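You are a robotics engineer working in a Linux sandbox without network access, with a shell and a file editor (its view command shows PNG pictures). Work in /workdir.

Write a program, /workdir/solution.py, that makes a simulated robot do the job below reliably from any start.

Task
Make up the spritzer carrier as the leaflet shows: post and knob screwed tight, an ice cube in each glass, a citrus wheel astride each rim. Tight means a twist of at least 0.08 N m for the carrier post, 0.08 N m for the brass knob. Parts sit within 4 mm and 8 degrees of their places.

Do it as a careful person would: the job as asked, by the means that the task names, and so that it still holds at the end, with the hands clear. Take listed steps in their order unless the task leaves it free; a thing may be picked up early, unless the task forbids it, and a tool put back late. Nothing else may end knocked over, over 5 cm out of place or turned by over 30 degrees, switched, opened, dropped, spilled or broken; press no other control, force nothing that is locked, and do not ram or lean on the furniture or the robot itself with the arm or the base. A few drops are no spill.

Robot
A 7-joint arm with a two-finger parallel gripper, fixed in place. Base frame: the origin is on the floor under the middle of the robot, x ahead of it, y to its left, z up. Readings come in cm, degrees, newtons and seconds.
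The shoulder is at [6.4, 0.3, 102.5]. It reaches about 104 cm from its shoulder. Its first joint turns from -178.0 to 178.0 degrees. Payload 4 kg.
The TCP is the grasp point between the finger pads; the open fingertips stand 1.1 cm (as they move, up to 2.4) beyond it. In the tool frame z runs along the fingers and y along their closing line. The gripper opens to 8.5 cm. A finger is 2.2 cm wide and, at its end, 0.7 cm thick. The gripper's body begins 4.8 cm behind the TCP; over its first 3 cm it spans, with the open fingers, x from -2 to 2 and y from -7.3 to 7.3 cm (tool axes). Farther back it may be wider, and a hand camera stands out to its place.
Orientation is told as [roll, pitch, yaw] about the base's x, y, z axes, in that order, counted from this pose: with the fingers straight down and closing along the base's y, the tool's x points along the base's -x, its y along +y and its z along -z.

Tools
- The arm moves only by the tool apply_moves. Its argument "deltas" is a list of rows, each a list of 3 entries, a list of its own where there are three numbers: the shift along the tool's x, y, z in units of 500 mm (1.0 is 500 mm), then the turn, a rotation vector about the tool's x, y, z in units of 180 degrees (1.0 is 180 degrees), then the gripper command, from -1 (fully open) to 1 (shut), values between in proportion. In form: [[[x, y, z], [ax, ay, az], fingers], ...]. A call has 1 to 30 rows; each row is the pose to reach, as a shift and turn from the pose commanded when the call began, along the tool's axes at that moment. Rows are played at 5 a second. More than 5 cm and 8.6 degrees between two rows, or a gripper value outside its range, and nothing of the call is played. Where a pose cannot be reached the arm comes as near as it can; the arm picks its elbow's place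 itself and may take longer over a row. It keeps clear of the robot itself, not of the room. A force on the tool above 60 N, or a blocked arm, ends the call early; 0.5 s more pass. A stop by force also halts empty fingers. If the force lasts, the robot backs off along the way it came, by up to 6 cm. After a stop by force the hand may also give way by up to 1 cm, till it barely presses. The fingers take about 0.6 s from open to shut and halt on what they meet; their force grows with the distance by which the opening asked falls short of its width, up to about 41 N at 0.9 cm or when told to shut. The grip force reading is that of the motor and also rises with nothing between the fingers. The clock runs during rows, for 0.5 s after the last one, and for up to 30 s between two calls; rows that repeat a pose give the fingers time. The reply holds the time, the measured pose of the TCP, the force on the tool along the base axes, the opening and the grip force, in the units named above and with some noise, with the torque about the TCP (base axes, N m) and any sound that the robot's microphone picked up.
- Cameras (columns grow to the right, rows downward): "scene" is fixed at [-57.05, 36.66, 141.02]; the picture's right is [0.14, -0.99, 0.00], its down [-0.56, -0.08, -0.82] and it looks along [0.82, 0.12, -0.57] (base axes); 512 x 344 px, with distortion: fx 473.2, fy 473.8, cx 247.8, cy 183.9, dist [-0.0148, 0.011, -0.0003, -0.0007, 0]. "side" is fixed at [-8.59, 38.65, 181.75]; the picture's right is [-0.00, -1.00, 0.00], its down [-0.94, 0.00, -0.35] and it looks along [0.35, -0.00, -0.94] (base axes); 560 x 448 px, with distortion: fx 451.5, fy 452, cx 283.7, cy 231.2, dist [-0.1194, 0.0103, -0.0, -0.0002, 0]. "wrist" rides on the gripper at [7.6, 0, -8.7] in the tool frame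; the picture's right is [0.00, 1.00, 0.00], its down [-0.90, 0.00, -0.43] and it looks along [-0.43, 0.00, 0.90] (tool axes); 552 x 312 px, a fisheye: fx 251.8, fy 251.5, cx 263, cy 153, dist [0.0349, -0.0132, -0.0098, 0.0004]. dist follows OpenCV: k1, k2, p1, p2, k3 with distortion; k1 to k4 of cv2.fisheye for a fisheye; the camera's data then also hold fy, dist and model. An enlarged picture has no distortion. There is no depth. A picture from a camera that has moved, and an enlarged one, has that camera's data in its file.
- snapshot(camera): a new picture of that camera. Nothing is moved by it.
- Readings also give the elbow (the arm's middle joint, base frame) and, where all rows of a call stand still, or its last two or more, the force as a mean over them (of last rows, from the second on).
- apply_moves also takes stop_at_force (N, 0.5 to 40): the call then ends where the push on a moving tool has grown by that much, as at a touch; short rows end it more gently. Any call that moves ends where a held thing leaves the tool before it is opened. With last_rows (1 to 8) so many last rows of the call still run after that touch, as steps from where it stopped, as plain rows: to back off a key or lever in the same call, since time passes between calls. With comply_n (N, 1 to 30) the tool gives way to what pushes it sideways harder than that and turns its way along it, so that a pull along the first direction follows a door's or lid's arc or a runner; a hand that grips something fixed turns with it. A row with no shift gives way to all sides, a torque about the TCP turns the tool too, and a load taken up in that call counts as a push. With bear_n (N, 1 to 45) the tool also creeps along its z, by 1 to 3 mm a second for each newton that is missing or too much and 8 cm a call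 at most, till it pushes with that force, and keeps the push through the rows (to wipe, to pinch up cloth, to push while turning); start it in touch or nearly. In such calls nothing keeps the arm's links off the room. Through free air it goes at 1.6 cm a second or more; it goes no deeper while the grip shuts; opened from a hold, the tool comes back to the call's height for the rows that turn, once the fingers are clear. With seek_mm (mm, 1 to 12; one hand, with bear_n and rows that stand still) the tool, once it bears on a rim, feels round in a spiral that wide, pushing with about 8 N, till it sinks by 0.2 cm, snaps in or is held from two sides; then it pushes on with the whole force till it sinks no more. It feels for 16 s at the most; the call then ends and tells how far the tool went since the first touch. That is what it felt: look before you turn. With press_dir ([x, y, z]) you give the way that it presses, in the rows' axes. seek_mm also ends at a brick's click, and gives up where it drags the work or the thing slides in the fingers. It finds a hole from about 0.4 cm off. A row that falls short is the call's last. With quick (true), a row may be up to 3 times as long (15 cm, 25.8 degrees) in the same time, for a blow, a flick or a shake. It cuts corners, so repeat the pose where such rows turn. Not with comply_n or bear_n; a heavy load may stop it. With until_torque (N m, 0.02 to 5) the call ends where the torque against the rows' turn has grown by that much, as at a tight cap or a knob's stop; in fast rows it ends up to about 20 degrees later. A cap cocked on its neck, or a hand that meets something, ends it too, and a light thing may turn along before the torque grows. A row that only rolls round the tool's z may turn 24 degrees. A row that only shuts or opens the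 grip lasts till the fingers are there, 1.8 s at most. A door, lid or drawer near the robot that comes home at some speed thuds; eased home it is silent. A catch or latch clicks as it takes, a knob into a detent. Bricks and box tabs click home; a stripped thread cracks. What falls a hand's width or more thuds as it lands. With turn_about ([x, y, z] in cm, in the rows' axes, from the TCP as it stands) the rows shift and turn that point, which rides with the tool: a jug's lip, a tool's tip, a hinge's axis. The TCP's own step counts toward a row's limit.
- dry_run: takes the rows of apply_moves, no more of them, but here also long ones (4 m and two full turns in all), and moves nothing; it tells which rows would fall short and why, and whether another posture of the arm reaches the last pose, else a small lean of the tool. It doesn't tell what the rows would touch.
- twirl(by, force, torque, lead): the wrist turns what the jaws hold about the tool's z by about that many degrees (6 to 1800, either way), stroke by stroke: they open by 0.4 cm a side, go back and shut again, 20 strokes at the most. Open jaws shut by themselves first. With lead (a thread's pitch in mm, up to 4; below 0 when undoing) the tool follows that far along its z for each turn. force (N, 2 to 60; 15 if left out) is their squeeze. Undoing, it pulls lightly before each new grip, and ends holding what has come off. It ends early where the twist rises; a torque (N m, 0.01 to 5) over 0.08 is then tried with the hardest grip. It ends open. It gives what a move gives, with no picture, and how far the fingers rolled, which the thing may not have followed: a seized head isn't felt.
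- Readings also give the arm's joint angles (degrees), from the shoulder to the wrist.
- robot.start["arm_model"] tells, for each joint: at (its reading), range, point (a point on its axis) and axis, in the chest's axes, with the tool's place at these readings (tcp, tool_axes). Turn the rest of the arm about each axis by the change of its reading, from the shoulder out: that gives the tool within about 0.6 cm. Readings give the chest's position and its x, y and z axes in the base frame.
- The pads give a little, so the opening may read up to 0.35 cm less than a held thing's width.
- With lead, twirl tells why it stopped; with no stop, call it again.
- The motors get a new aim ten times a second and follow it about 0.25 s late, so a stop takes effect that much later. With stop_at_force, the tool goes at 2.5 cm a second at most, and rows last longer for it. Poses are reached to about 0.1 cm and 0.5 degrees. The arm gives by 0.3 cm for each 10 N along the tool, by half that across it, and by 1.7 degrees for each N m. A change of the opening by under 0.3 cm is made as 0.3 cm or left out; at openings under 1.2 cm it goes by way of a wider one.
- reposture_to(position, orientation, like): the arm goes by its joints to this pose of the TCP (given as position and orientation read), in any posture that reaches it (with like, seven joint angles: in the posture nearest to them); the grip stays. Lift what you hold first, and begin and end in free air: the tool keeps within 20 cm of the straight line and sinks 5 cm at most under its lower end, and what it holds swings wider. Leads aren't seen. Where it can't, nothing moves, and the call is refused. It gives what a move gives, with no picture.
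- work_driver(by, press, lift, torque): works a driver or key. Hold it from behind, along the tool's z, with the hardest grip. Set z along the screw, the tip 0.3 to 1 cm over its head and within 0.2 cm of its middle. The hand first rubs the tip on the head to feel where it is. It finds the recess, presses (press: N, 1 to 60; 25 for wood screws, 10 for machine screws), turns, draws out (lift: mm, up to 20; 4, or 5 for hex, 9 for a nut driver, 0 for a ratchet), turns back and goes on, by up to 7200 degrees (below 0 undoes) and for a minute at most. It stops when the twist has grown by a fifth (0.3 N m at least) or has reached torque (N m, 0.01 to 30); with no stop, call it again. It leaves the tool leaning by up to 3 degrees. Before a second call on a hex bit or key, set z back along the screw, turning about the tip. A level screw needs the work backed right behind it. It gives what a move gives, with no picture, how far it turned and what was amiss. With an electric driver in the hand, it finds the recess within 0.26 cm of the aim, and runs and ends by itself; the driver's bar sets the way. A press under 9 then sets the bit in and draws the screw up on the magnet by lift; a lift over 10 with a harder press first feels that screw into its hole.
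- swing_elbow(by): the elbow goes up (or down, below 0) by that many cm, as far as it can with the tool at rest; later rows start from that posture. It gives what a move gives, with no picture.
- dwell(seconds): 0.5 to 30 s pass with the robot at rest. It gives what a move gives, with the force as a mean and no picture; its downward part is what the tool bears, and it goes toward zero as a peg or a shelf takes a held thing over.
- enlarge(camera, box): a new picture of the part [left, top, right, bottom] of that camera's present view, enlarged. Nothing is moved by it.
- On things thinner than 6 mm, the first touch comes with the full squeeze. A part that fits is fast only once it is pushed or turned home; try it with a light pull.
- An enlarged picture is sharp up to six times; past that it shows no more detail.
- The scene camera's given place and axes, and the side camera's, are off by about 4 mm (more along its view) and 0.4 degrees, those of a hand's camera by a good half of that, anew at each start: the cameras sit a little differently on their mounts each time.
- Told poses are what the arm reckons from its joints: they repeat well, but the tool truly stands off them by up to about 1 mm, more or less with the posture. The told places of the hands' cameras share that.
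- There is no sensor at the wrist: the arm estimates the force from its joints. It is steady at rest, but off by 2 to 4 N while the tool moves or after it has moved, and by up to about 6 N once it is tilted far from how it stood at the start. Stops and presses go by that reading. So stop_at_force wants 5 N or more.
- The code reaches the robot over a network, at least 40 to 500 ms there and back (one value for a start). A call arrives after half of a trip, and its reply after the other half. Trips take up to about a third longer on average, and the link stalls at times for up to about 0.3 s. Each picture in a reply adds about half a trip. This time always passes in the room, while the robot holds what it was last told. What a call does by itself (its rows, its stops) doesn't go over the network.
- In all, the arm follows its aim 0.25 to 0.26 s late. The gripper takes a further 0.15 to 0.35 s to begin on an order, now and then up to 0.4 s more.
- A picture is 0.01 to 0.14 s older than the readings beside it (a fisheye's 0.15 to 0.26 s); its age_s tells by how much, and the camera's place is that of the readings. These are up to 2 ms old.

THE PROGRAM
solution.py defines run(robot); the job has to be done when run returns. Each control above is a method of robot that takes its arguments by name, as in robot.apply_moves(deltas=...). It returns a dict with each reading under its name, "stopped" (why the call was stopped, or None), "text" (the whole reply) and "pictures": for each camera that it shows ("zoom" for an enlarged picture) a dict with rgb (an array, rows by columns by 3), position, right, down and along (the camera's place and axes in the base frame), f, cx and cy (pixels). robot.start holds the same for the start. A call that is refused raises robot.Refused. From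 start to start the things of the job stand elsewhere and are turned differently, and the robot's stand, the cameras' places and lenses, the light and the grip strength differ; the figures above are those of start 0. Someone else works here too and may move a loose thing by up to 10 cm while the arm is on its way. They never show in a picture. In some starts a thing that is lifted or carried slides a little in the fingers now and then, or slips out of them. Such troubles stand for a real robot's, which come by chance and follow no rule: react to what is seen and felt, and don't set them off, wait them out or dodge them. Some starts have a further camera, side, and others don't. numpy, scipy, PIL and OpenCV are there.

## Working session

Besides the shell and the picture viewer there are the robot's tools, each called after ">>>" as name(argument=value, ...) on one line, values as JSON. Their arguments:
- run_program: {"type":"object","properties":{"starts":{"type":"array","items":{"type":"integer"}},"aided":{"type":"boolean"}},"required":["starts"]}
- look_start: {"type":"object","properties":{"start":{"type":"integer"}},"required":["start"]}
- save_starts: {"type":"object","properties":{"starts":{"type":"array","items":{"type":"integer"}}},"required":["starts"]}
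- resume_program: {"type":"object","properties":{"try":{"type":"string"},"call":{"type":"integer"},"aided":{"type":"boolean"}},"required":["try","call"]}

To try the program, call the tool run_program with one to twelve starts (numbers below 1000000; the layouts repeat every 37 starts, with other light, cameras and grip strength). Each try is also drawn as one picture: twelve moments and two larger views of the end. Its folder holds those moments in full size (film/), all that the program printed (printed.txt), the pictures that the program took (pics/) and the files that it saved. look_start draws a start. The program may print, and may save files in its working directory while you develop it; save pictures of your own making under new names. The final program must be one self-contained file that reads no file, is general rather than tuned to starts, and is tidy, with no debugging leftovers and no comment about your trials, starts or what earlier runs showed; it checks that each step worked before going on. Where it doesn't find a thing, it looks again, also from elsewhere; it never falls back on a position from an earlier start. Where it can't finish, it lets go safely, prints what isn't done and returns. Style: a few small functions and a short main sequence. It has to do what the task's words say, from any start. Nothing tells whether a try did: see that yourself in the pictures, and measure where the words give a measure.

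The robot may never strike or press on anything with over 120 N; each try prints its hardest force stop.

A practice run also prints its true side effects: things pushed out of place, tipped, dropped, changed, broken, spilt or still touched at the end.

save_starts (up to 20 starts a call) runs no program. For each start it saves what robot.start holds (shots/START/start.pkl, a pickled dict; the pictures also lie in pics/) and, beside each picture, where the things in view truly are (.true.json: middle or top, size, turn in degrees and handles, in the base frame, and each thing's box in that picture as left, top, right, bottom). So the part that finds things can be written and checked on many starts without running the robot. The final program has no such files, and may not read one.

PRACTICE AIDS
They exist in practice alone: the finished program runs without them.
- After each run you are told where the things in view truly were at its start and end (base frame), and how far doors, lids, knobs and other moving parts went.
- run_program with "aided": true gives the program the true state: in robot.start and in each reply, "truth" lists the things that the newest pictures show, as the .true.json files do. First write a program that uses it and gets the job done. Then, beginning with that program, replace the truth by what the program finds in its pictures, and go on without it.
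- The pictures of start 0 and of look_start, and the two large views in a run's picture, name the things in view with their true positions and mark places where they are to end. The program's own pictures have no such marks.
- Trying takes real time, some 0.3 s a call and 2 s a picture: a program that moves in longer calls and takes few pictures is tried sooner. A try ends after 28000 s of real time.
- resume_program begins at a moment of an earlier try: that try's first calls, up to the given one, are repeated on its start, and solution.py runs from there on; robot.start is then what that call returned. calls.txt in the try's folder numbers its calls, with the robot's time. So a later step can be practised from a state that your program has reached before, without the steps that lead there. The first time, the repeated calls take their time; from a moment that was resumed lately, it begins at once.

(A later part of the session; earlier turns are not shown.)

```bash
cd /workdir && cat src/a_geom.py src/b_shapes.py src/c_vision.py
```

```text
"""Makes up the spritzer carrier: post, knob, four glasses, four ice cubes, four citrus wheels.

Lengths are in cm and angles in degrees. A pose is a 4 x 4 matrix in the base frame.
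"""
from collections import namedtuple
from functools import cache
from itertools import islice, product

import cv2
import numpy as np
from scipy import ndimage
from scipy.spatial import ConvexHull, KDTree
from scipy.spatial.transform import Rotation

TABLE = 74.0
UP = np.array([0.0, 0.0, 1.0])
inv, norm = np.linalg.inv, np.linalg.norm


class Trouble(Exception):
    """A step did not work as planned."""


# ---------------------------------------------------------------- geometry

def wrap(angle, period=360.0):
    return (angle + period / 2) % period - period / 2


def heading(angle):
    return np.array([np.cos(np.radians(angle)), np.sin(np.radians(angle)), 0.0])


def bearing(vector):
    return np.degrees(np.arctan2(vector[1], vector[0]))


def angle_between(a, b):
    return np.degrees(np.arccos(np.clip(a @ b / norm(a) / norm(b), -1, 1)))


def corner(a, b, opposite):
    """A triangle's angle between its sides a and b."""
    return np.degrees(np.arccos((a * a + b * b - opposite ** 2) / (2 * a * b)))


def shift(x=0.0, y=0.0, z=0.0):
    pose = np.eye(4)
    pose[:3, 3] = x, y, z
    return pose


def turn(axis, angle):
    i, j = {"x": (1, 2), "y": (2, 0), "z": (0, 1)}[axis]
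    c, s = np.cos(np.radians(angle)), np.sin(np.radians(angle))
    pose = np.eye(4)
    pose[i, i], pose[i, j], pose[j, i], pose[j, j] = c, -s, s, c
    return pose


def nudge(six):
    """The pose made of a shift and a rotation vector."""
    pose = shift(*six[:3])
    pose[:3, :3] = cv2.Rodrigues(np.radians(np.asarray(six[3:], float)))[0]
    return pose


def difference(a, b):
    """Shift and rotation vector that lead from pose a to pose b, in a's axes."""
    step = inv(a) @ b
    return np.r_[step[:3, 3], Rotation.from_matrix(step[:3, :3]).as_rotvec(degrees=True)]


def near(a, b, distance, angle):
    six = difference(a, b)
    return norm(six[:3]) <= distance and norm(six[3:]) <= angle


def apply(pose, points):
    return np.asarray(points) @ pose[:3, :3].T + pose[:3, 3]


def raised(pose, height):
    return shift(z=height) @ pose


def hand(side, lean=0.0):
    """Tool axes with the camera toward the bearing side and the fingers leaning that way."""
    return turn("z", side) @ turn("x", 180) @ turn("y", lean)


# ---------------------------------------------------------------- shapes
# A shape is a list of convex parts, each given by its corner points. A thing's own frame
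# has its origin in the middle of its foot (a wheel's in its hub) and z pointing to its top.

def box(xs, ys, zs):
    return np.array(list(product(xs, ys, zs)), float)


def rings(*profile, at=(0.0, 0.0), n=40):
    """Points on circles, given as (radius, height), round an upright axis."""
    a = np.linspace(0, 2 * np.pi, n, endpoint=False)
    return np.vstack([np.c_[at[0] + r * np.cos(a), at[1] + r * np.sin(a), np.full(n, z)] for r, z in profile])


def rounded_cube(half, radius):
    ball = np.array([p for p in product((-1, 0, 1), repeat=3) if any(p)], float)
    ball *= radius / norm(ball, axis=1)[:, None]
    inner = (radius - half, half - radius)
    corners = (box(inner, inner, inner)[:, None] + ball).reshape(-1, 3)
    return corners[ConvexHull(corners).vertices] + half * UP


DECK, POCKET_FLOOR, CARRIER_STUD = 2.8, 1.2, 1.2
POST_HEIGHT, POST_STUD = 12.5, 1.0
GLASS_HEIGHT, GLASS_FLOOR, RIM_RADIUS, WHEEL_SLOT = 8.5, 0.9, 2.76, 0.7
POCKETS = 5.39 * np.array([(1, 1), (-1, 1), (-1, -1), (1, -1)])

SHAPES = {
    "carrier": [box((-9.8, 9.8), (-9.8, 9.8), (0, DECK))],
    "post": [rings((1.48, 0), (1.48, 1.42), (0.88, 2.05)), rings((0.88, 2.05), (0.88, 8.55)),
             rings((0.88, 8.55), (1.27, 9.15), (1.27, POST_HEIGHT)),
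             rings((0.36, POST_HEIGHT), (0.36, POST_HEIGHT + POST_STUD))],
    "knob": [rings((1.87, 1.55), (1.87, 2.8), (1.3, 3.05), (0.3, 3.3)), rings((1.18, 0), (1.18, 1.55))],
    "glass": [rings((2.9, 0), (2.9, GLASS_HEIGHT))],
    "cube": [rounded_cube(1.4, 0.25)],
    "wheel": [apply(turn("x", 90), rings((2.38, -0.39), (2.38, 0.39)))],
    "rack": [box((-3, 3), (-3.2, 3.2), (-2.9, -2.4)), box((-0.15, 0.15), (-3.2, 3.2), (-2.4, 0.7))],
    "dish": [box((-4, 4), (-4, 4), (-0.5, 0.7))],
    "leaflet": [np.vstack([box((-21, 21), (0, 0.5), (0,)), box((-21, 21), (14.3, 14.8), (26.5,))]),
                box((-21, 21), (0, 19.3), (0, 0.3))],
}


def finger_tip(gap):
    """How far the finger tips stand beyond the tool point at this opening."""
    return np.sqrt(32.5 - (gap / 2 - 0.6) ** 2) - 3.28


def finger_shape(gap):
    y, z = gap / 2, finger_tip(gap)
    one = [box((-1.1, 1.1), (y, y + 0.7), (z - 3.8, z)),
           box((-0.8, 0.8), (y + 0.7, y + 1.3), (z - 3.8, z - 0.7)),
           np.vstack([box((-1.4, 1.4), (y, y + 3.1), (z - 4.3,)), box((-1.4, 1.4), (y, y + 1.4), (z - 3.6,)),
                      box((-2, 2), (1.0, 6.9), (-7.3,))])]
    return one + [part * [1, -1, 1] for part in one] + [box((-2, 2), (-3.5, 3.5), (-8.3, -4.8))]


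# ---------------------------------------------------------------- vision
# A thing is known by outlines: parts whose picture stands out in a colour channel by some contrast.

Outline = namedtuple("Outline", "parts channel contrast")
Look = namedtuple("Look", "outlines marks rest height blur yaws play")
FLAT, ROUND = (1, 1, 0, 0, 0, 10), (1, 1, 0, 0, 0, 0)
LOOKS = {
    "carrier": Look([Outline(SHAPES["carrier"], "warm", 0.5),
                     Outline([rings((2.98, DECK), at=at) for at in POCKETS], "dark", 0.25)], [],
                    np.eye(4), DECK, 1.5, range(0, 90, 6), FLAT),
    "post": Look([Outline(SHAPES["post"], "warm", 0.5)], [Outline([rings((1.5, 0), (1.5, 1.5))], "yellow", 0.7)],
                 shift(-6.75, 0, 1.5) @ turn("y", 91), 1.5, 0.8, range(0, 360, 8), (1, 1, 0.1, 0, 1.5, 10)),
    "knob": Look([Outline(SHAPES["knob"], "yellow", 0.9)], [], np.eye(4), 2.2, 0.8, [0], ROUND),
    "glass": Look([Outline([rings((2.9, GLASS_HEIGHT))], "dark", 0.3),
                   Outline([rings((2.62, GLASS_HEIGHT))], "light", 0.3)], [],
                  np.eye(4), GLASS_HEIGHT, 0.35, [0], ROUND),
    "cube": Look([Outline(SHAPES["cube"], "cool", 0.1)], [Outline([rings((0.8, 1.4))], "berry", 0.15)],
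                 shift(z=0.5), 1.9, 0.7, range(0, 90, 15), FLAT),
    "wheel": Look([Outline(SHAPES["wheel"], "yellow", 0.8)], [], shift(z=2.95), 3.6, 0.8, range(0, 180, 15), FLAT),
    "leaflet": Look([Outline(SHAPES["leaflet"][:1], "light", 0.4)], [], np.eye(4), 0.0, 1.5, range(0, 360, 4), FLAT),
}


def colour_cast(pictures):
    """The camera's tint, as log ratios of red to green and green to blue, taken from the grey table."""
    logs = np.log(np.concatenate([p["rgb"][:2 * len(p["rgb"]) // 3].reshape(-1, 3) for p in pictures]) + 4.0)
    return np.median(logs[:, :2] - logs[:, 1:], axis=0)


def camera_pose(picture):
    return np.vstack([np.c_[picture["right"], picture["down"], picture["along"], picture["position"]], [0, 0, 0, 1]])


class View:
    """An enlarged picture from the hand's camera. The mount corrects the camera's told place."""

    def __init__(self, picture, cast, mount, screens):
        self.told, self.mount = camera_pose(picture), mount
        self.f, self.centre = picture["f"], np.array([picture["cx"], picture["cy"]])
        logs = np.log(cv2.GaussianBlur(picture["rgb"].astype(np.float32), (0, 0), 0.8) + 4)
        red, yellow = logs[..., 0] - logs[..., 1] - float(cast[0]), logs[..., 1] - logs[..., 2] - float(cast[1])
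        light = logs.mean(axis=2)
        self.channels = {"light": light, "dark": -light, "red": red, "yellow": np.clip(yellow, 0, 1),
                         "warm": np.clip(red + np.minimum(yellow, 0.4), -0.1, 0.7),
                         "cool": np.clip(-yellow - np.minimum(red, 0), -0.1, 0.25),
                         "berry": np.clip(red - yellow, -0.05, 0.3)}
        self.clear = np.pad(np.ones(np.array(light.shape) - 2, np.float32), 1)
        for part in screens:
            corners = np.clip(self.project(part), -5e3, 5e3).astype(np.int32)
            cv2.fillConvexPoly(self.clear, cv2.convexHull(corners), 0)
        self.clear = cv2.erode(self.clear, np.ones((11, 11)))

    def project(self, points):
        seen = apply(inv(self.told @ self.mount), points)
        return self.centre + self.f * seen[..., :2] / np.maximum(seen[..., 2:], 0.5)

    def read(self, channel, pixels):
        image = self.clear if channel == "clear" else self.channels[channel]
        return cv2.remap(image, pixels.astype(np.float32), None, cv2.INTER_LINEAR, borderMode=cv2.BORDER_REPLICATE)

    def silhouette(self, parts, pose):
        """Points of the parts that make their visible outline, and its outward normals in the picture."""
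        hulls = []
        for part in parts:
            pixels = self.project(apply(pose, part)).astype(np.float32)
            order = cv2.convexHull(pixels, returnPoints=False).ravel()
            hulls.append((part[order], pixels[order]))
        points, normals = [], []
        for own, (corners, pixels) in enumerate(hulls):
            sides = np.roll(pixels, -1, axis=0) - pixels
            lengths = norm(sides, axis=1) + 1e-6
            marks = np.r_[0, np.cumsum(lengths)]
            along = np.linspace(0, marks[-1], int(np.clip(marks[-1] / 5, 8, 120)), endpoint=False)
            i = np.searchsorted(marks, along, side="right") - 1
            share = ((along - marks[i]) / lengths[i])[:, None]
            point = corners[i] * (1 - share) + np.roll(corners, -1, axis=0)[i] * share
            pixel = self.project(apply(pose, point))
            keep = self.read("clear", pixel[None])[0] > 0.5
            for other, (_, hull) in enumerate(hulls):
                if other != own:
                    keep &= [cv2.pointPolygonTest(hull, tuple(p), True) < -1.5 for p in pixel]
            points.append(point[keep])
            normals.append((sides[i, ::-1] * [1, -1] / lengths[i, None])[keep])
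        return np.vstack(points), np.vstack(normals)

    def trace(self, outline, pose, reach):
        """The picture's edges within reach of an outline, or None where too little of it is in view."""
        points, normals = self.silhouette(outline.parts, pose)
        if len(points) < 6:
            return None
        scale = self.f / max(apply(inv(self.told) @ pose, points)[:, 2].mean(), 1.0)
        width = int(np.clip(reach * scale, 2, 80))
        offsets = np.arange(-width - 3, width + 3.1, 0.5)
        pixels = self.project(apply(pose, points))
        across = pixels[:, None] + offsets[:, None] * normals[:, None]
        profile = sum(self.read(outline.channel, across + k * (normals[:, ::-1] * [1, -1])[:, None])
                      for k in (-1.5, 0, 1.5)) / 3
        slope = -8 * ndimage.gaussian_filter1d(profile, 2.0, axis=1, order=1)[:, 5:-5] / outline.contrast
        before, peak, after = slope[:, :-2], slope[:, 1:-1], slope[:, 2:]
        merit = (peak >= before) * (peak > after) * peak * (1 - 0.3 * (offsets[6:-6] / width) ** 2)
        best = np.arange(len(merit)), merit.argmax(axis=1)
        place = offsets[6 + best[1]] + 0.25 * ((before - after) / np.minimum(before - 2 * peak + after, -1e-6))[best]
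        is_edge = merit[best] > 0.25
        return Trace(self, points, normals, pixels + (place * is_edge)[:, None] * normals, is_edge, scale)


class Trace(namedtuple("Trace", "view points normals pixels is_edge scale")):
    def misses(self, pose):
        """How far the outline at this pose lies from the edges, in units of what they can tell."""
        apart = ((self.view.project(apply(pose, self.points)) - self.pixels) * self.normals).sum(axis=1)
        return np.where(self.is_edge, apart / (0.7 + 0.03 * self.scale), 100.0)


def settle(misses, start, spread, slack):
    """Robust least squares; spread tells how far each unknown is expected to stray from zero."""
    x, stiffness = start.copy(), 1 / np.maximum(spread, 1e-6) ** 2
    for _ in range(4):
        r = misses(x)
        slopes = np.stack([(misses(x + 1e-3 * e) - r) / 1e-3 if s else 0 * r
                           for e, s in zip(np.eye(len(x)), spread)], axis=1)
        weights = 0.2 / (1 + (r / slack) ** 2) ** 2
        x -= np.linalg.solve(slopes.T * weights @ slopes + np.diag(stiffness), slopes.T @ (weights * r) + stiffness * x)
    return x


def fit(outlines, views, pose, spread, reach, pivot=None):
    """Move the pose about the pivot till the outlines lie on the pictures' edges. Twelve spreads instead
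    of six fit the camera's mount too. Returns the pose and the share of the outline that met an edge."""
    pivot = pose if pivot is None else pivot
    spread, mount = np.array(spread, float), views[0].mount

    def placed(x):
        if len(x) > 6:
            for view in views:
                view.mount = mount @ nudge(x[6:])
        return pivot @ nudge(x[:6]) @ inv(pivot) @ pose

    def misses(x):
        where = placed(x)
        return np.concatenate([trace.misses(where) for trace in traces])

    x = np.zeros(len(spread))
    for stride in np.geomspace(reach, 0.12, 4):
        traces = [t for view in views for o in outlines if (t := view.trace(o, placed(x), stride))]
        if not traces:
            return pose, 0.0
        x = settle(misses, x, spread, 1 + 10 * stride)
    hits = abs(misses(x)) < 2
    return placed(x), hits.sum() / (len(hits) + 5)


def seen_from_above(views, channel, grid):
    """The views' mean picture on a level grid of points, and where any of them shows it."""
    total, count = 0.0, 0.0
    for view in views:
        pixels = view.project(grid)
        clear = view.read("clear", pixels)
        total, count = total + clear * view.read(channel, pixels), count + clear
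    seen = count > 0.5
    nearest = ndimage.distance_transform_edt(~seen, return_distances=False, return_indices=True)
    return (total / np.maximum(count, 0.5))[tuple(nearest)], seen


def stencil(outline, pose, blur, step):
    """A filter that gives 1 where the outline's plan stands out by its contrast."""
    plans = [apply(pose, part)[:, :2] for part in outline.parts]
    grid = level_grid((0, 0), max(abs(plan).max() for plan in plans) + 3 * blur, 1.0, step)
    outside = np.min([(grid @ ConvexHull(plan).equations.T).max(axis=2) for plan in plans], axis=0)
    image = np.clip(0.5 - outside / step, 0, 1).astype(np.float32)
    edge = image - cv2.GaussianBlur(image, (0, 0), blur / step)
    return edge / (edge * image).sum() / outline.contrast


def level_grid(centre, radius, height, step):
    steps = step * np.arange(-int(radius / step), int(radius / step) + 1)
    x, y = np.meshgrid(centre[0] + steps, centre[1] + steps)
    return np.dstack([x, y, np.full_like(x, height)])


def search(look, views, centre, radius, count):
    """Up to count fitted poses of a thing within a radius, as (pose, share of its outline seen), best first."""
    step = min(look.blur / 2, 0.5)
    size = max(norm(apply(look.rest, part)[:, :2], axis=1).max() for o in look.outlines for part in o.parts)
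    grid = level_grid(centre, radius + size, TABLE + look.height, step)
    plans = [seen_from_above(views, outline.channel, grid) for outline in look.outlines + look.marks]
    scores = np.array([np.min([cv2.filter2D(plan, -1, stencil(o, turn("z", yaw) @ look.rest, look.blur, step))
                               for o, (plan, _) in zip(look.outlines + look.marks, plans)], axis=0) for yaw in look.yaws])
    score = scores.max(axis=0) * plans[0][1] * (norm(grid[..., :2] - centre[:2], axis=2) <= radius)
    found = []
    while len(found) < count and score.max() > 0.15:
        cell = np.unravel_index(score.argmax(), score.shape)
        frame = shift(*grid[cell][:2], TABLE) @ turn("z", look.yaws[scores[:, cell[0], cell[1]].argmax()])
        found.append(fit(look.outlines, views, frame @ look.rest, look.play, look.blur, frame))
        score[norm(grid - grid[cell], axis=2) < max(2.5, size / 2)] = 0
    return sorted(found, key=lambda item: -item[1])
```

```bash
cd /workdir && cat src/d_plan.py src/e_arm.py
```

```text
# ---------------------------------------------------------------- reach and clearance

class Kinematics:
    """The arm in its elbow-up posture."""
    LOW = np.array([-100, 0, -1, 16, -150, 18, -162])
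    HIGH = np.array([110, 120, 1, 140, 150, 113, 162])

    def __init__(self, start):
        points = np.array(start["arm_model"]["point"])
        self.shoulder = np.array(start["chest position"]) + [points[0, 0], points[0, 1], points[1, 2]]
        self.upper, self.fore = norm(points[3] - points[1]), norm(points[5] - points[3])
        self.hand = norm(start["arm_model"]["tcp"] - points[5])

    def wrist(self, pose):
        return pose[:3, 3] - self.hand * pose[:3, 2] - self.shoulder

    def joints(self, pose):
        wrist = self.wrist(pose)
        span = np.clip(norm(wrist), 15, self.upper + self.fore - 1e-3)
        q1, q2 = bearing(wrist), angle_between(wrist, UP) - corner(self.upper, span, self.fore)
        q4 = 180 - corner(self.upper, self.fore, span)
        m = (turn("z", q1) @ turn("y", q2 + q4)).T[:3, :3] @ pose[:3, :3]
        return np.array([q1, q2, 0, q4, -bearing(m[:, 2]), angle_between(m[:, 2], UP), -bearing([m[2, 0], -m[2, 1]])])

    def forearm(self, q):
        return (shift(*self.shoulder) @ turn("z", q[0]) @ turn("y", q[1]) @ shift(z=self.upper)
                @ turn("y", q[3]) @ shift(z=self.fore))

    def pose(self, q):
        return self.forearm(q) @ turn("z", -q[4]) @ turn("y", q[5]) @ turn("z", 180 - q[6]) @ shift(z=self.hand)

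    def strain(self, pose):
        """Zero for an easy posture, more near a joint's limit, infinite beyond it."""
        q = self.joints(pose)
        room = np.delete(np.minimum(q - self.LOW, self.HIGH - q), 2)
        return np.inf if room.min() < 0 else (np.maximum(1 - room / [10, 12, 8, 20, 8, 25], 0) ** 2).sum()

    def lifted(self, pose, height):
        """The pose raised, and drawn in toward the robot as far as the arm's length demands."""
        pose = raised(pose, height)
        wrist = self.wrist(pose)
        reach = np.sqrt(max((self.upper + self.fore - 1.0) ** 2 - wrist[2] ** 2, 0))
        return shift(*(min(reach - norm(wrist[:2]), 0) * heading(bearing(wrist)))) @ pose

    def column(self, pose, height):
        """The pose and those above it, a row apart."""
        return [pose] + [self.lifted(pose, h) for h in np.linspace(0, height, max(int(height / 2.5 + 1.9), 1))[1:]]

    def between(self, start, goal):
        """Poses from start to goal along a straight line in the joints, each a row apart."""
        a, b = self.joints(start), self.joints(goal)
        fine = [self.pose(a + (b - a) * t) for t in np.linspace(0, 1, 9)]
        steps = abs(np.array([difference(p, q) for p, q in zip(fine, fine[1:])]))
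        count = int(8 * max(norm(steps[:, :3], axis=1).max() / 4, norm(steps[:, 3:], axis=1).max() / 7)) + 1
        return [self.pose(a + (b - a) * k / count) for k in range(1, count)] + [goal]


@cache
def hand_boxes(gap):
    """The hand's half at y > 0 as boxes (x, y and z ranges) in the tool frame."""
    y, z = gap / 2, finger_tip(gap)
    link = np.linspace((y + 3.1, z - 4.6), (6.1 + 0.08 * gap, -5.8 - 0.28 * gap), 4)
    return np.array([[(-1.1, 1.1), (y, y + 0.7), (z - 3.8, z)],
                     [(-0.8, 0.8), (y, y + 1.3), (z - 3.8, z - 0.7)],
                     [(-2.0, 2.0), (y, y + 2.0), (-8.3, z - 3.7)],
                     *([(-1.4, 1.4), (y, out), (low - 1.4, low)] for out, low in link),
                     [(-2.0, 2.0), (-4.0, 4.0), (-10.0, -6.0)],
                     [(-5.6, -3.3), (-1.8, 1.8), (-12.0, -8.2)],
                     [(3.5, 9.8), (-1.6, 1.6), (-12.3, -8.3)],
                     [(3.5, 7.7), (-4.6, 4.6), (-17.5, -13.5)]])


def box_distance(points, boxes):
    beyond = abs(points[:, None] - boxes.mean(axis=2)) - np.ptp(boxes, axis=2) / 2
    return (norm(np.maximum(beyond, 0), axis=2) + np.minimum(beyond.max(axis=2), 0)).min(initial=np.inf)


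def rod_distance(points, radius, low, high):
    beyond = np.c_[np.hypot(points[:, 0], points[:, 1]) - radius, np.maximum(low - points[:, 2], points[:, 2] - high)]
    return (norm(np.maximum(beyond, 0), axis=1) + np.minimum(beyond.max(axis=1), 0)).min(initial=np.inf)


def skin(parts, spacing):
    """Points spread over the surface of a shape."""
    points = []
    for part in parts:
        for triangle in part[ConvexHull(part).simplices]:
            n = int(norm(triangle - np.roll(triangle, 1, axis=0), axis=1).max() / spacing) + 1
            points.append(np.array([(i, j, n - i - j) for i in range(n + 1) for j in range(n + 1 - i)]) / n @ triangle)
    points = np.vstack(points)
    return points[np.unique(np.round(points / spacing), axis=0, return_index=True)[1]]


SKINS = {kind: skin(parts, {"leaflet": 2.0, "carrier": 1.2, "dish": 1.2}.get(kind, 0.7)) for kind, parts in SHAPES.items()}


class Space:
    """What stands on the table, as the arm has to keep clear of it."""

    def __init__(self, kinematics, things):
        self.arm = kinematics
        self.points = np.vstack([apply(thing.pose, SKINS[thing.kind]) for thing in things])
        self.tree = KDTree(self.points)

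    def clearance(self, pose, gap, load=None):
        """The least distance of hand, forearm and load (points in the tool frame) from the things."""
        points = apply(inv(pose), self.points)
        tall = self.points[self.points[:, 2] > TABLE + 12]
        least = min(rod_distance(points, 3.75, -14, -8.3), rod_distance(points, 4.7, -self.arm.hand - 5, -14),
                    rod_distance(apply(inv(self.arm.forearm(self.arm.joints(pose))), tall), 6.5, -self.arm.fore, 5))
        points = points[norm(points - [0, 0, -4], axis=1) < 21]
        if load is not None:
            least = min(least, self.tree.query(apply(pose, load), distance_upper_bound=4)[0].min() - 0.5)
        points[:, 1] = abs(points[:, 1])
        return min(least, box_distance(points, hand_boxes(gap)))

    def cost(self, poses, gap, load=None):
        """How ill the hand fits at these poses, of which the first is the lowest; infinite where it doesn't."""
        strain = max(self.arm.strain(pose) for pose in poses)
        if strain == np.inf or lowest(poses[0], gap) < TABLE + 0.15:
            return np.inf
        least = min(self.clearance(pose, gap, load if k > 1 else None) for k, pose in enumerate(poses))
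        return np.inf if least < 0.25 else strain + 2 * max(1 / least - 0.4, 0)

    def route(self, start, goal, gap, load=None):
        """The poses that lead up and over the things, and those that lead down again to the goal."""
        needed = min(2.5, *(self.clearance(pose, gap, load) - 0.2 for pose in (start, goal)))
        routes = []
        for level in TRAVEL_LEVEL + np.arange(0, 16, 5):
            up, down = (self.arm.column(pose, level - lowest(pose, gap, load)) for pose in (start, goal))
            over, down = up[1:] + self.arm.between(up[-1], down[-1]), down[-2::-1]
            routes.append((min(self.clearance(pose, gap, load) for pose in over + down), over, down))
            if routes[-1][0] >= needed:
                break
        least, over, down = max(routes, key=lambda route: route[0])
        if least < min(needed, 0.5):
            raise Trouble("no clear way for the arm")
        return over, down


def lowest(pose, gap, load=None):
    corners = np.vstack([box(*ranges) for ranges in hand_boxes(gap)])
    points = [corners, corners * [1, -1, 1], rings((4.7, -14), (4.7, -36), n=12)] + ([] if load is None else [load])
    return apply(pose, np.vstack(points))[:, 2].min()


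# ---------------------------------------------------------------- grasps

class Grasp(namedtuple("Grasp", "height bite width loose lean cost")):
    """A way to hold a thing: where on its axis, how far the finger tips reach past that, its width there,
    the opening that frees it, and the fingers' lean against its axis."""

    @property
    def tool(self):
        """The tool's pose in the thing's frame."""
        return shift(z=self.height) @ hand(0, self.lean) @ shift(z=self.bite - finger_tip(self.width))


def leaning(height, bite, width, loose, leans):
    return [Grasp(height, bite, width, loose, lean, abs(lean) / 12) for lean in leans]


POST_FROM_ABOVE = Grasp(11.0, 1.7, 2.54, 4.6, 0, 0)
GRASPS = {
    "post": [Grasp(height, bite, width, width + 1.1, lean * sign, cost)
             for height, bite, width, cost, leans in ((6.5, 0.5, 1.76, 0, (50, 60, 42, 70, 80, 90)),
                                                      (10.8, 0.5, 2.54, 1, (50, 70, 90)), (4.2, 0.5, 1.76, 1, (70, 90)),
                                                      (6.5, 0.25, 1.76, 2, (90,)))
             for lean in leans for sign in (1, -1)] + [POST_FROM_ABOVE],
    "knob": leaning(2.2, 0.9, 3.74, 5.6, (0, 10, 20, 30, 40)),
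    "glass": leaning(7.1, 1.4, 5.8, 7.6, (0, 5, 10, 20, 30, 40)),
    "cube": leaning(2.35, 0.45, 2.8, 4.2, (0, 5, -5, 10, -10, 16)),
    "wheel": leaning(1.85, 0.55, 0.8, 2.6, (0, 5, 10, -8, 16, -16, 22)),
}
SYMMETRY = {"post": 10, "knob": 15, "glass": 15, "cube": 90, "wheel": 180}
STAND_OFF, TRAVEL_LEVEL = 9.0, TABLE + 21.5
DETOUR_COST, GOOD_ENOUGH = 1.0, 4.0
Plan = namedtuple("Plan", "cost grasp source target")
NO_PLAN = Plan(np.inf, None, None, None)


def best_spin(space, kind, pose, grasp, picking=False):
    """Of the thing's turns about its axis that make no difference, the one that suits the grasp best."""
    load = apply(inv(grasp.tool), SKINS[kind])
    best = np.inf, None
    for spin in range(0, 360, SYMMETRY[kind]):
        spun = pose @ turn("z", spin)
        tool = spun @ grasp.tool
        slant = (angle_between(tool[:3, 2], -UP) / 45) ** 2 + 3 * abs(tool[2, 1])
        if slant + space.arm.strain(tool) < best[0]:
            poses = [tool] + [space.arm.lifted(tool, h) for h in (3, 7, 12, 18)]
            cost = space.cost(poses, grasp.loose, load)
            if picking and slant + cost < best[0]:
                cost = max(cost, space.cost([tool @ shift(z=-d) for d in (2, 5, STAND_OFF)], grasp.loose))
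            best = min(best, (slant + cost, spun), key=lambda item: item[0])
    return best


def free_spots(space, kind, area):
    """Resting poses inside the area's outline that leave room round the thing, handiest first."""
    grid = level_grid(area.mean(axis=0), 50, 1.0, 2.0).reshape(-1, 3)
    grid = grid[(grid @ ConvexHull(area[:, :2]).equations.T).max(axis=1) < -3] * [1, 1, 0]
    plan_view, spots = KDTree(space.points[:, :2]), []
    for point in grid:
        outward = point - space.arm.shoulder
        for yaw in (0, 35, -35, 70, -70) if kind == "post" else (0,):
            pose = shift(*point[:2], TABLE) @ turn("z", bearing(-outward) + yaw) @ LOOKS[kind].rest
            room = plan_view.query(apply(pose, SKINS[kind][::5])[:, :2])[0].min()
            if room > 1.5:
                spots.append((min(room, 7) - abs(norm(outward[:2]) - 56) / 5 - abs(yaw) / 70, pose))
    chosen = []
    for _, pose in sorted(spots, key=lambda spot: -spot[0]):
        if not any(norm(pose[:3, 3] - other[:3, 3]) < 5 and near(pose, other, 5, 25) for other in chosen):
            chosen.append(pose)
            yield pose


def rank_grasps(space, kind, pose, grasps, picking=False):
    """The grasps that fit a thing at this pose, as (cost, grasp, its pose for that grasp), cheapest first."""
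    ranked = [(cost + grasp.cost, grasp, spun) for grasp in grasps
              for cost, spun in [best_spin(space, kind, pose, grasp, picking)] if cost < np.inf]
    return sorted(ranked, key=lambda item: item[0])


def plan_leg(space, kind, picks, target):
    """The cheapest of the ranked picks that also puts the thing down at the target."""
    best = NO_PLAN
    for cost, grasp, source in picks:
        if cost < best.cost:
            more, spun = best_spin(space, kind, target, grasp)
            best = min(best, Plan(cost + more, grasp, source, spun), key=lambda plan: plan.cost)
    return best


def plan_move(space, kind, source, target, area):
    """The next leg of a thing's way to the target: straight there, or to a spot where it is taken anew."""
    picks = rank_grasps(space, kind, source, GRASPS[kind], picking=True)
    finals = [grasp for grasp in GRASPS[kind] if kind != "knob" or grasp.lean == 0]
    best = plan_leg(space, kind, [pick for pick in picks if pick[1] in finals], target)
    if not picks or best.cost < GOOD_ENOUGH or kind in ("cube", "wheel"):
        return best
    places = rank_grasps(space, kind, target, finals)[:5]
    for spot in islice(free_spots(space, kind, area), 40 if places else 0):
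        rest = DETOUR_COST + min(cost + best_spin(space, kind, spot, grasp, True)[0] for cost, grasp, _ in places)
        if rest + picks[0][0] < best.cost:
            first = plan_leg(space, kind, picks[:5], spot)
            best = min(best, first._replace(cost=first.cost + rest), key=lambda plan: plan.cost)
        if best.cost < DETOUR_COST + places[0][0] + picks[0][0] + 2:
            break
    return best


# ---------------------------------------------------------------- the arm

OPEN, DOWNWARD = 8.5, np.diag([-1.0, 1.0, -1.0])
WIDE_VIEW = (0.21, 0.0, 0.74, 0.8)


class Arm(Kinematics):
    """Moves the tool and takes pictures. The load is the skin of what it holds, in the tool frame."""

    def __init__(self, robot):
        super().__init__(robot.start)
        self.robot, self.gap, self.load = robot, OPEN, None
        self.note(robot.start)
        self.lens = robot.start["pictures"]["wrist"]
        self.camera = inv(self.at) @ camera_pose(self.lens)

    def note(self, reply, aim=None):
        """Keep the measured pose, and the commanded one that the next rows count from."""
        self.reply, self.at = reply, shift(*reply["position"])
        self.at[:3, :3] = Rotation.from_euler("xyz", reply["orientation"], degrees=True).as_matrix() @ DOWNWARD
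        reached = aim is not None and not reply.get("stopped") and near(aim, self.at, 0.3, 1.0)
        self.aim = aim @ nudge(0.3 * difference(aim, self.at)) if reached else self.at

    def play(self, poses, **options):
        """Run through the poses; returns why the motion was stopped, or None."""
        for first in range(0, len(poses), 30):
            part = poses[first:first + 30]
            steps = [difference(self.aim, pose) for pose in part]
            rows = [[(step[:3] / 50).tolist(), (step[3:] / 180).tolist(), 1 - 2 * self.gap / OPEN] for step in steps]
            self.note(self.robot.apply_moves(deltas=rows, **options), part[-1])
            if self.reply["stopped"] or not near(self.at, part[-1], 2.0, 5.0):
                return self.reply["stopped"] or "the arm fell short"

    def straight(self, goal, stride=3.0):
        six = difference(self.aim, goal)
        count = int(max(norm(six[:3]) / stride, norm(six[3:]) / 7)) + 1
        return [self.aim @ nudge(six * k / count) for k in range(1, count + 1)]

    def follow(self, poses):
        """Move through free air and make sure of arriving."""
        stopped = self.play(poses + poses[-1:])
        if stopped or not near(self.at, poses[-1], 0.35, 1.5):
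            raise Trouble(stopped or "the arm fell short")

    def move(self, goal, stride=3.0):
        self.follow(self.straight(goal, stride))

    def feel(self, goal, stride=0.5):
        """Move toward the goal till something is touched; returns how far short of it the tool stands."""
        for _ in range(3):
            before = self.at
            if not self.play(self.straight(goal, stride), stop_at_force=6) or near(before, self.at, 0.3, 5):
                break
        return norm(self.at[:3, 3] - goal[:3, 3])

    def reposture(self, goal):
        """Go to the goal by the joints, ending in the elbow-up posture."""
        angles = Rotation.from_matrix(goal[:3, :3] @ DOWNWARD).as_euler("xyz", degrees=True)
        self.note(self.robot.reposture_to(position=goal[:3, 3].tolist(), orientation=angles.tolist(),
                                          like=self.joints(goal).tolist()), goal)

    def travel(self, goal, space):
        over, down = space.route(self.aim, goal, self.gap, self.load)
        stopped = self.play(over)
        if stopped and stopped != "the arm fell short":
            raise Trouble(stopped)
        if stopped or abs(self.joints(over[-1]) - self.reply["joint angles"]).max() > 25:
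            self.reposture(over[-1])
        self.follow(down or [goal])

    def grip(self, gap):
        """Set the fingers and return their opening."""
        self.gap = gap
        self.play([self.aim] * 5)
        return self.reply["finger_gap"]

    def picture(self, points=None):
        """An enlarged picture round the points, or a wide one of all that the fingers leave in view."""
        size = np.array(self.lens["rgb"].shape[1::-1])
        low, high = size * WIDE_VIEW[:2], size * WIDE_VIEW[2:]
        if points is not None:
            rays = apply(inv(self.at @ self.camera), points)
            aside = norm(rays[:, :2], axis=1, keepdims=True) + 1e-9
            pixels = self.lens["f"] * np.arctan2(aside, rays[:, 2:]) * rays[:, :2] / aside
            middle = (pixels.min(axis=0) + pixels.max(axis=0)) / 2 + [self.lens["cx"], self.lens["cy"]]
            half = np.clip(np.ptp(pixels, axis=0).max() / 2 + 10, 40, size[1] / 2 - 6)
            middle = np.clip(middle, half, size - half)
            low, high = middle - half, middle + half
        picture = self.robot.enlarge(camera="wrist", box=[int(v) for v in (*low, *high)])["pictures"]["zoom"]
        return dict(picture, fingers=[apply(self.at, part) for part in finger_shape(self.reply["finger_gap"])])
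```

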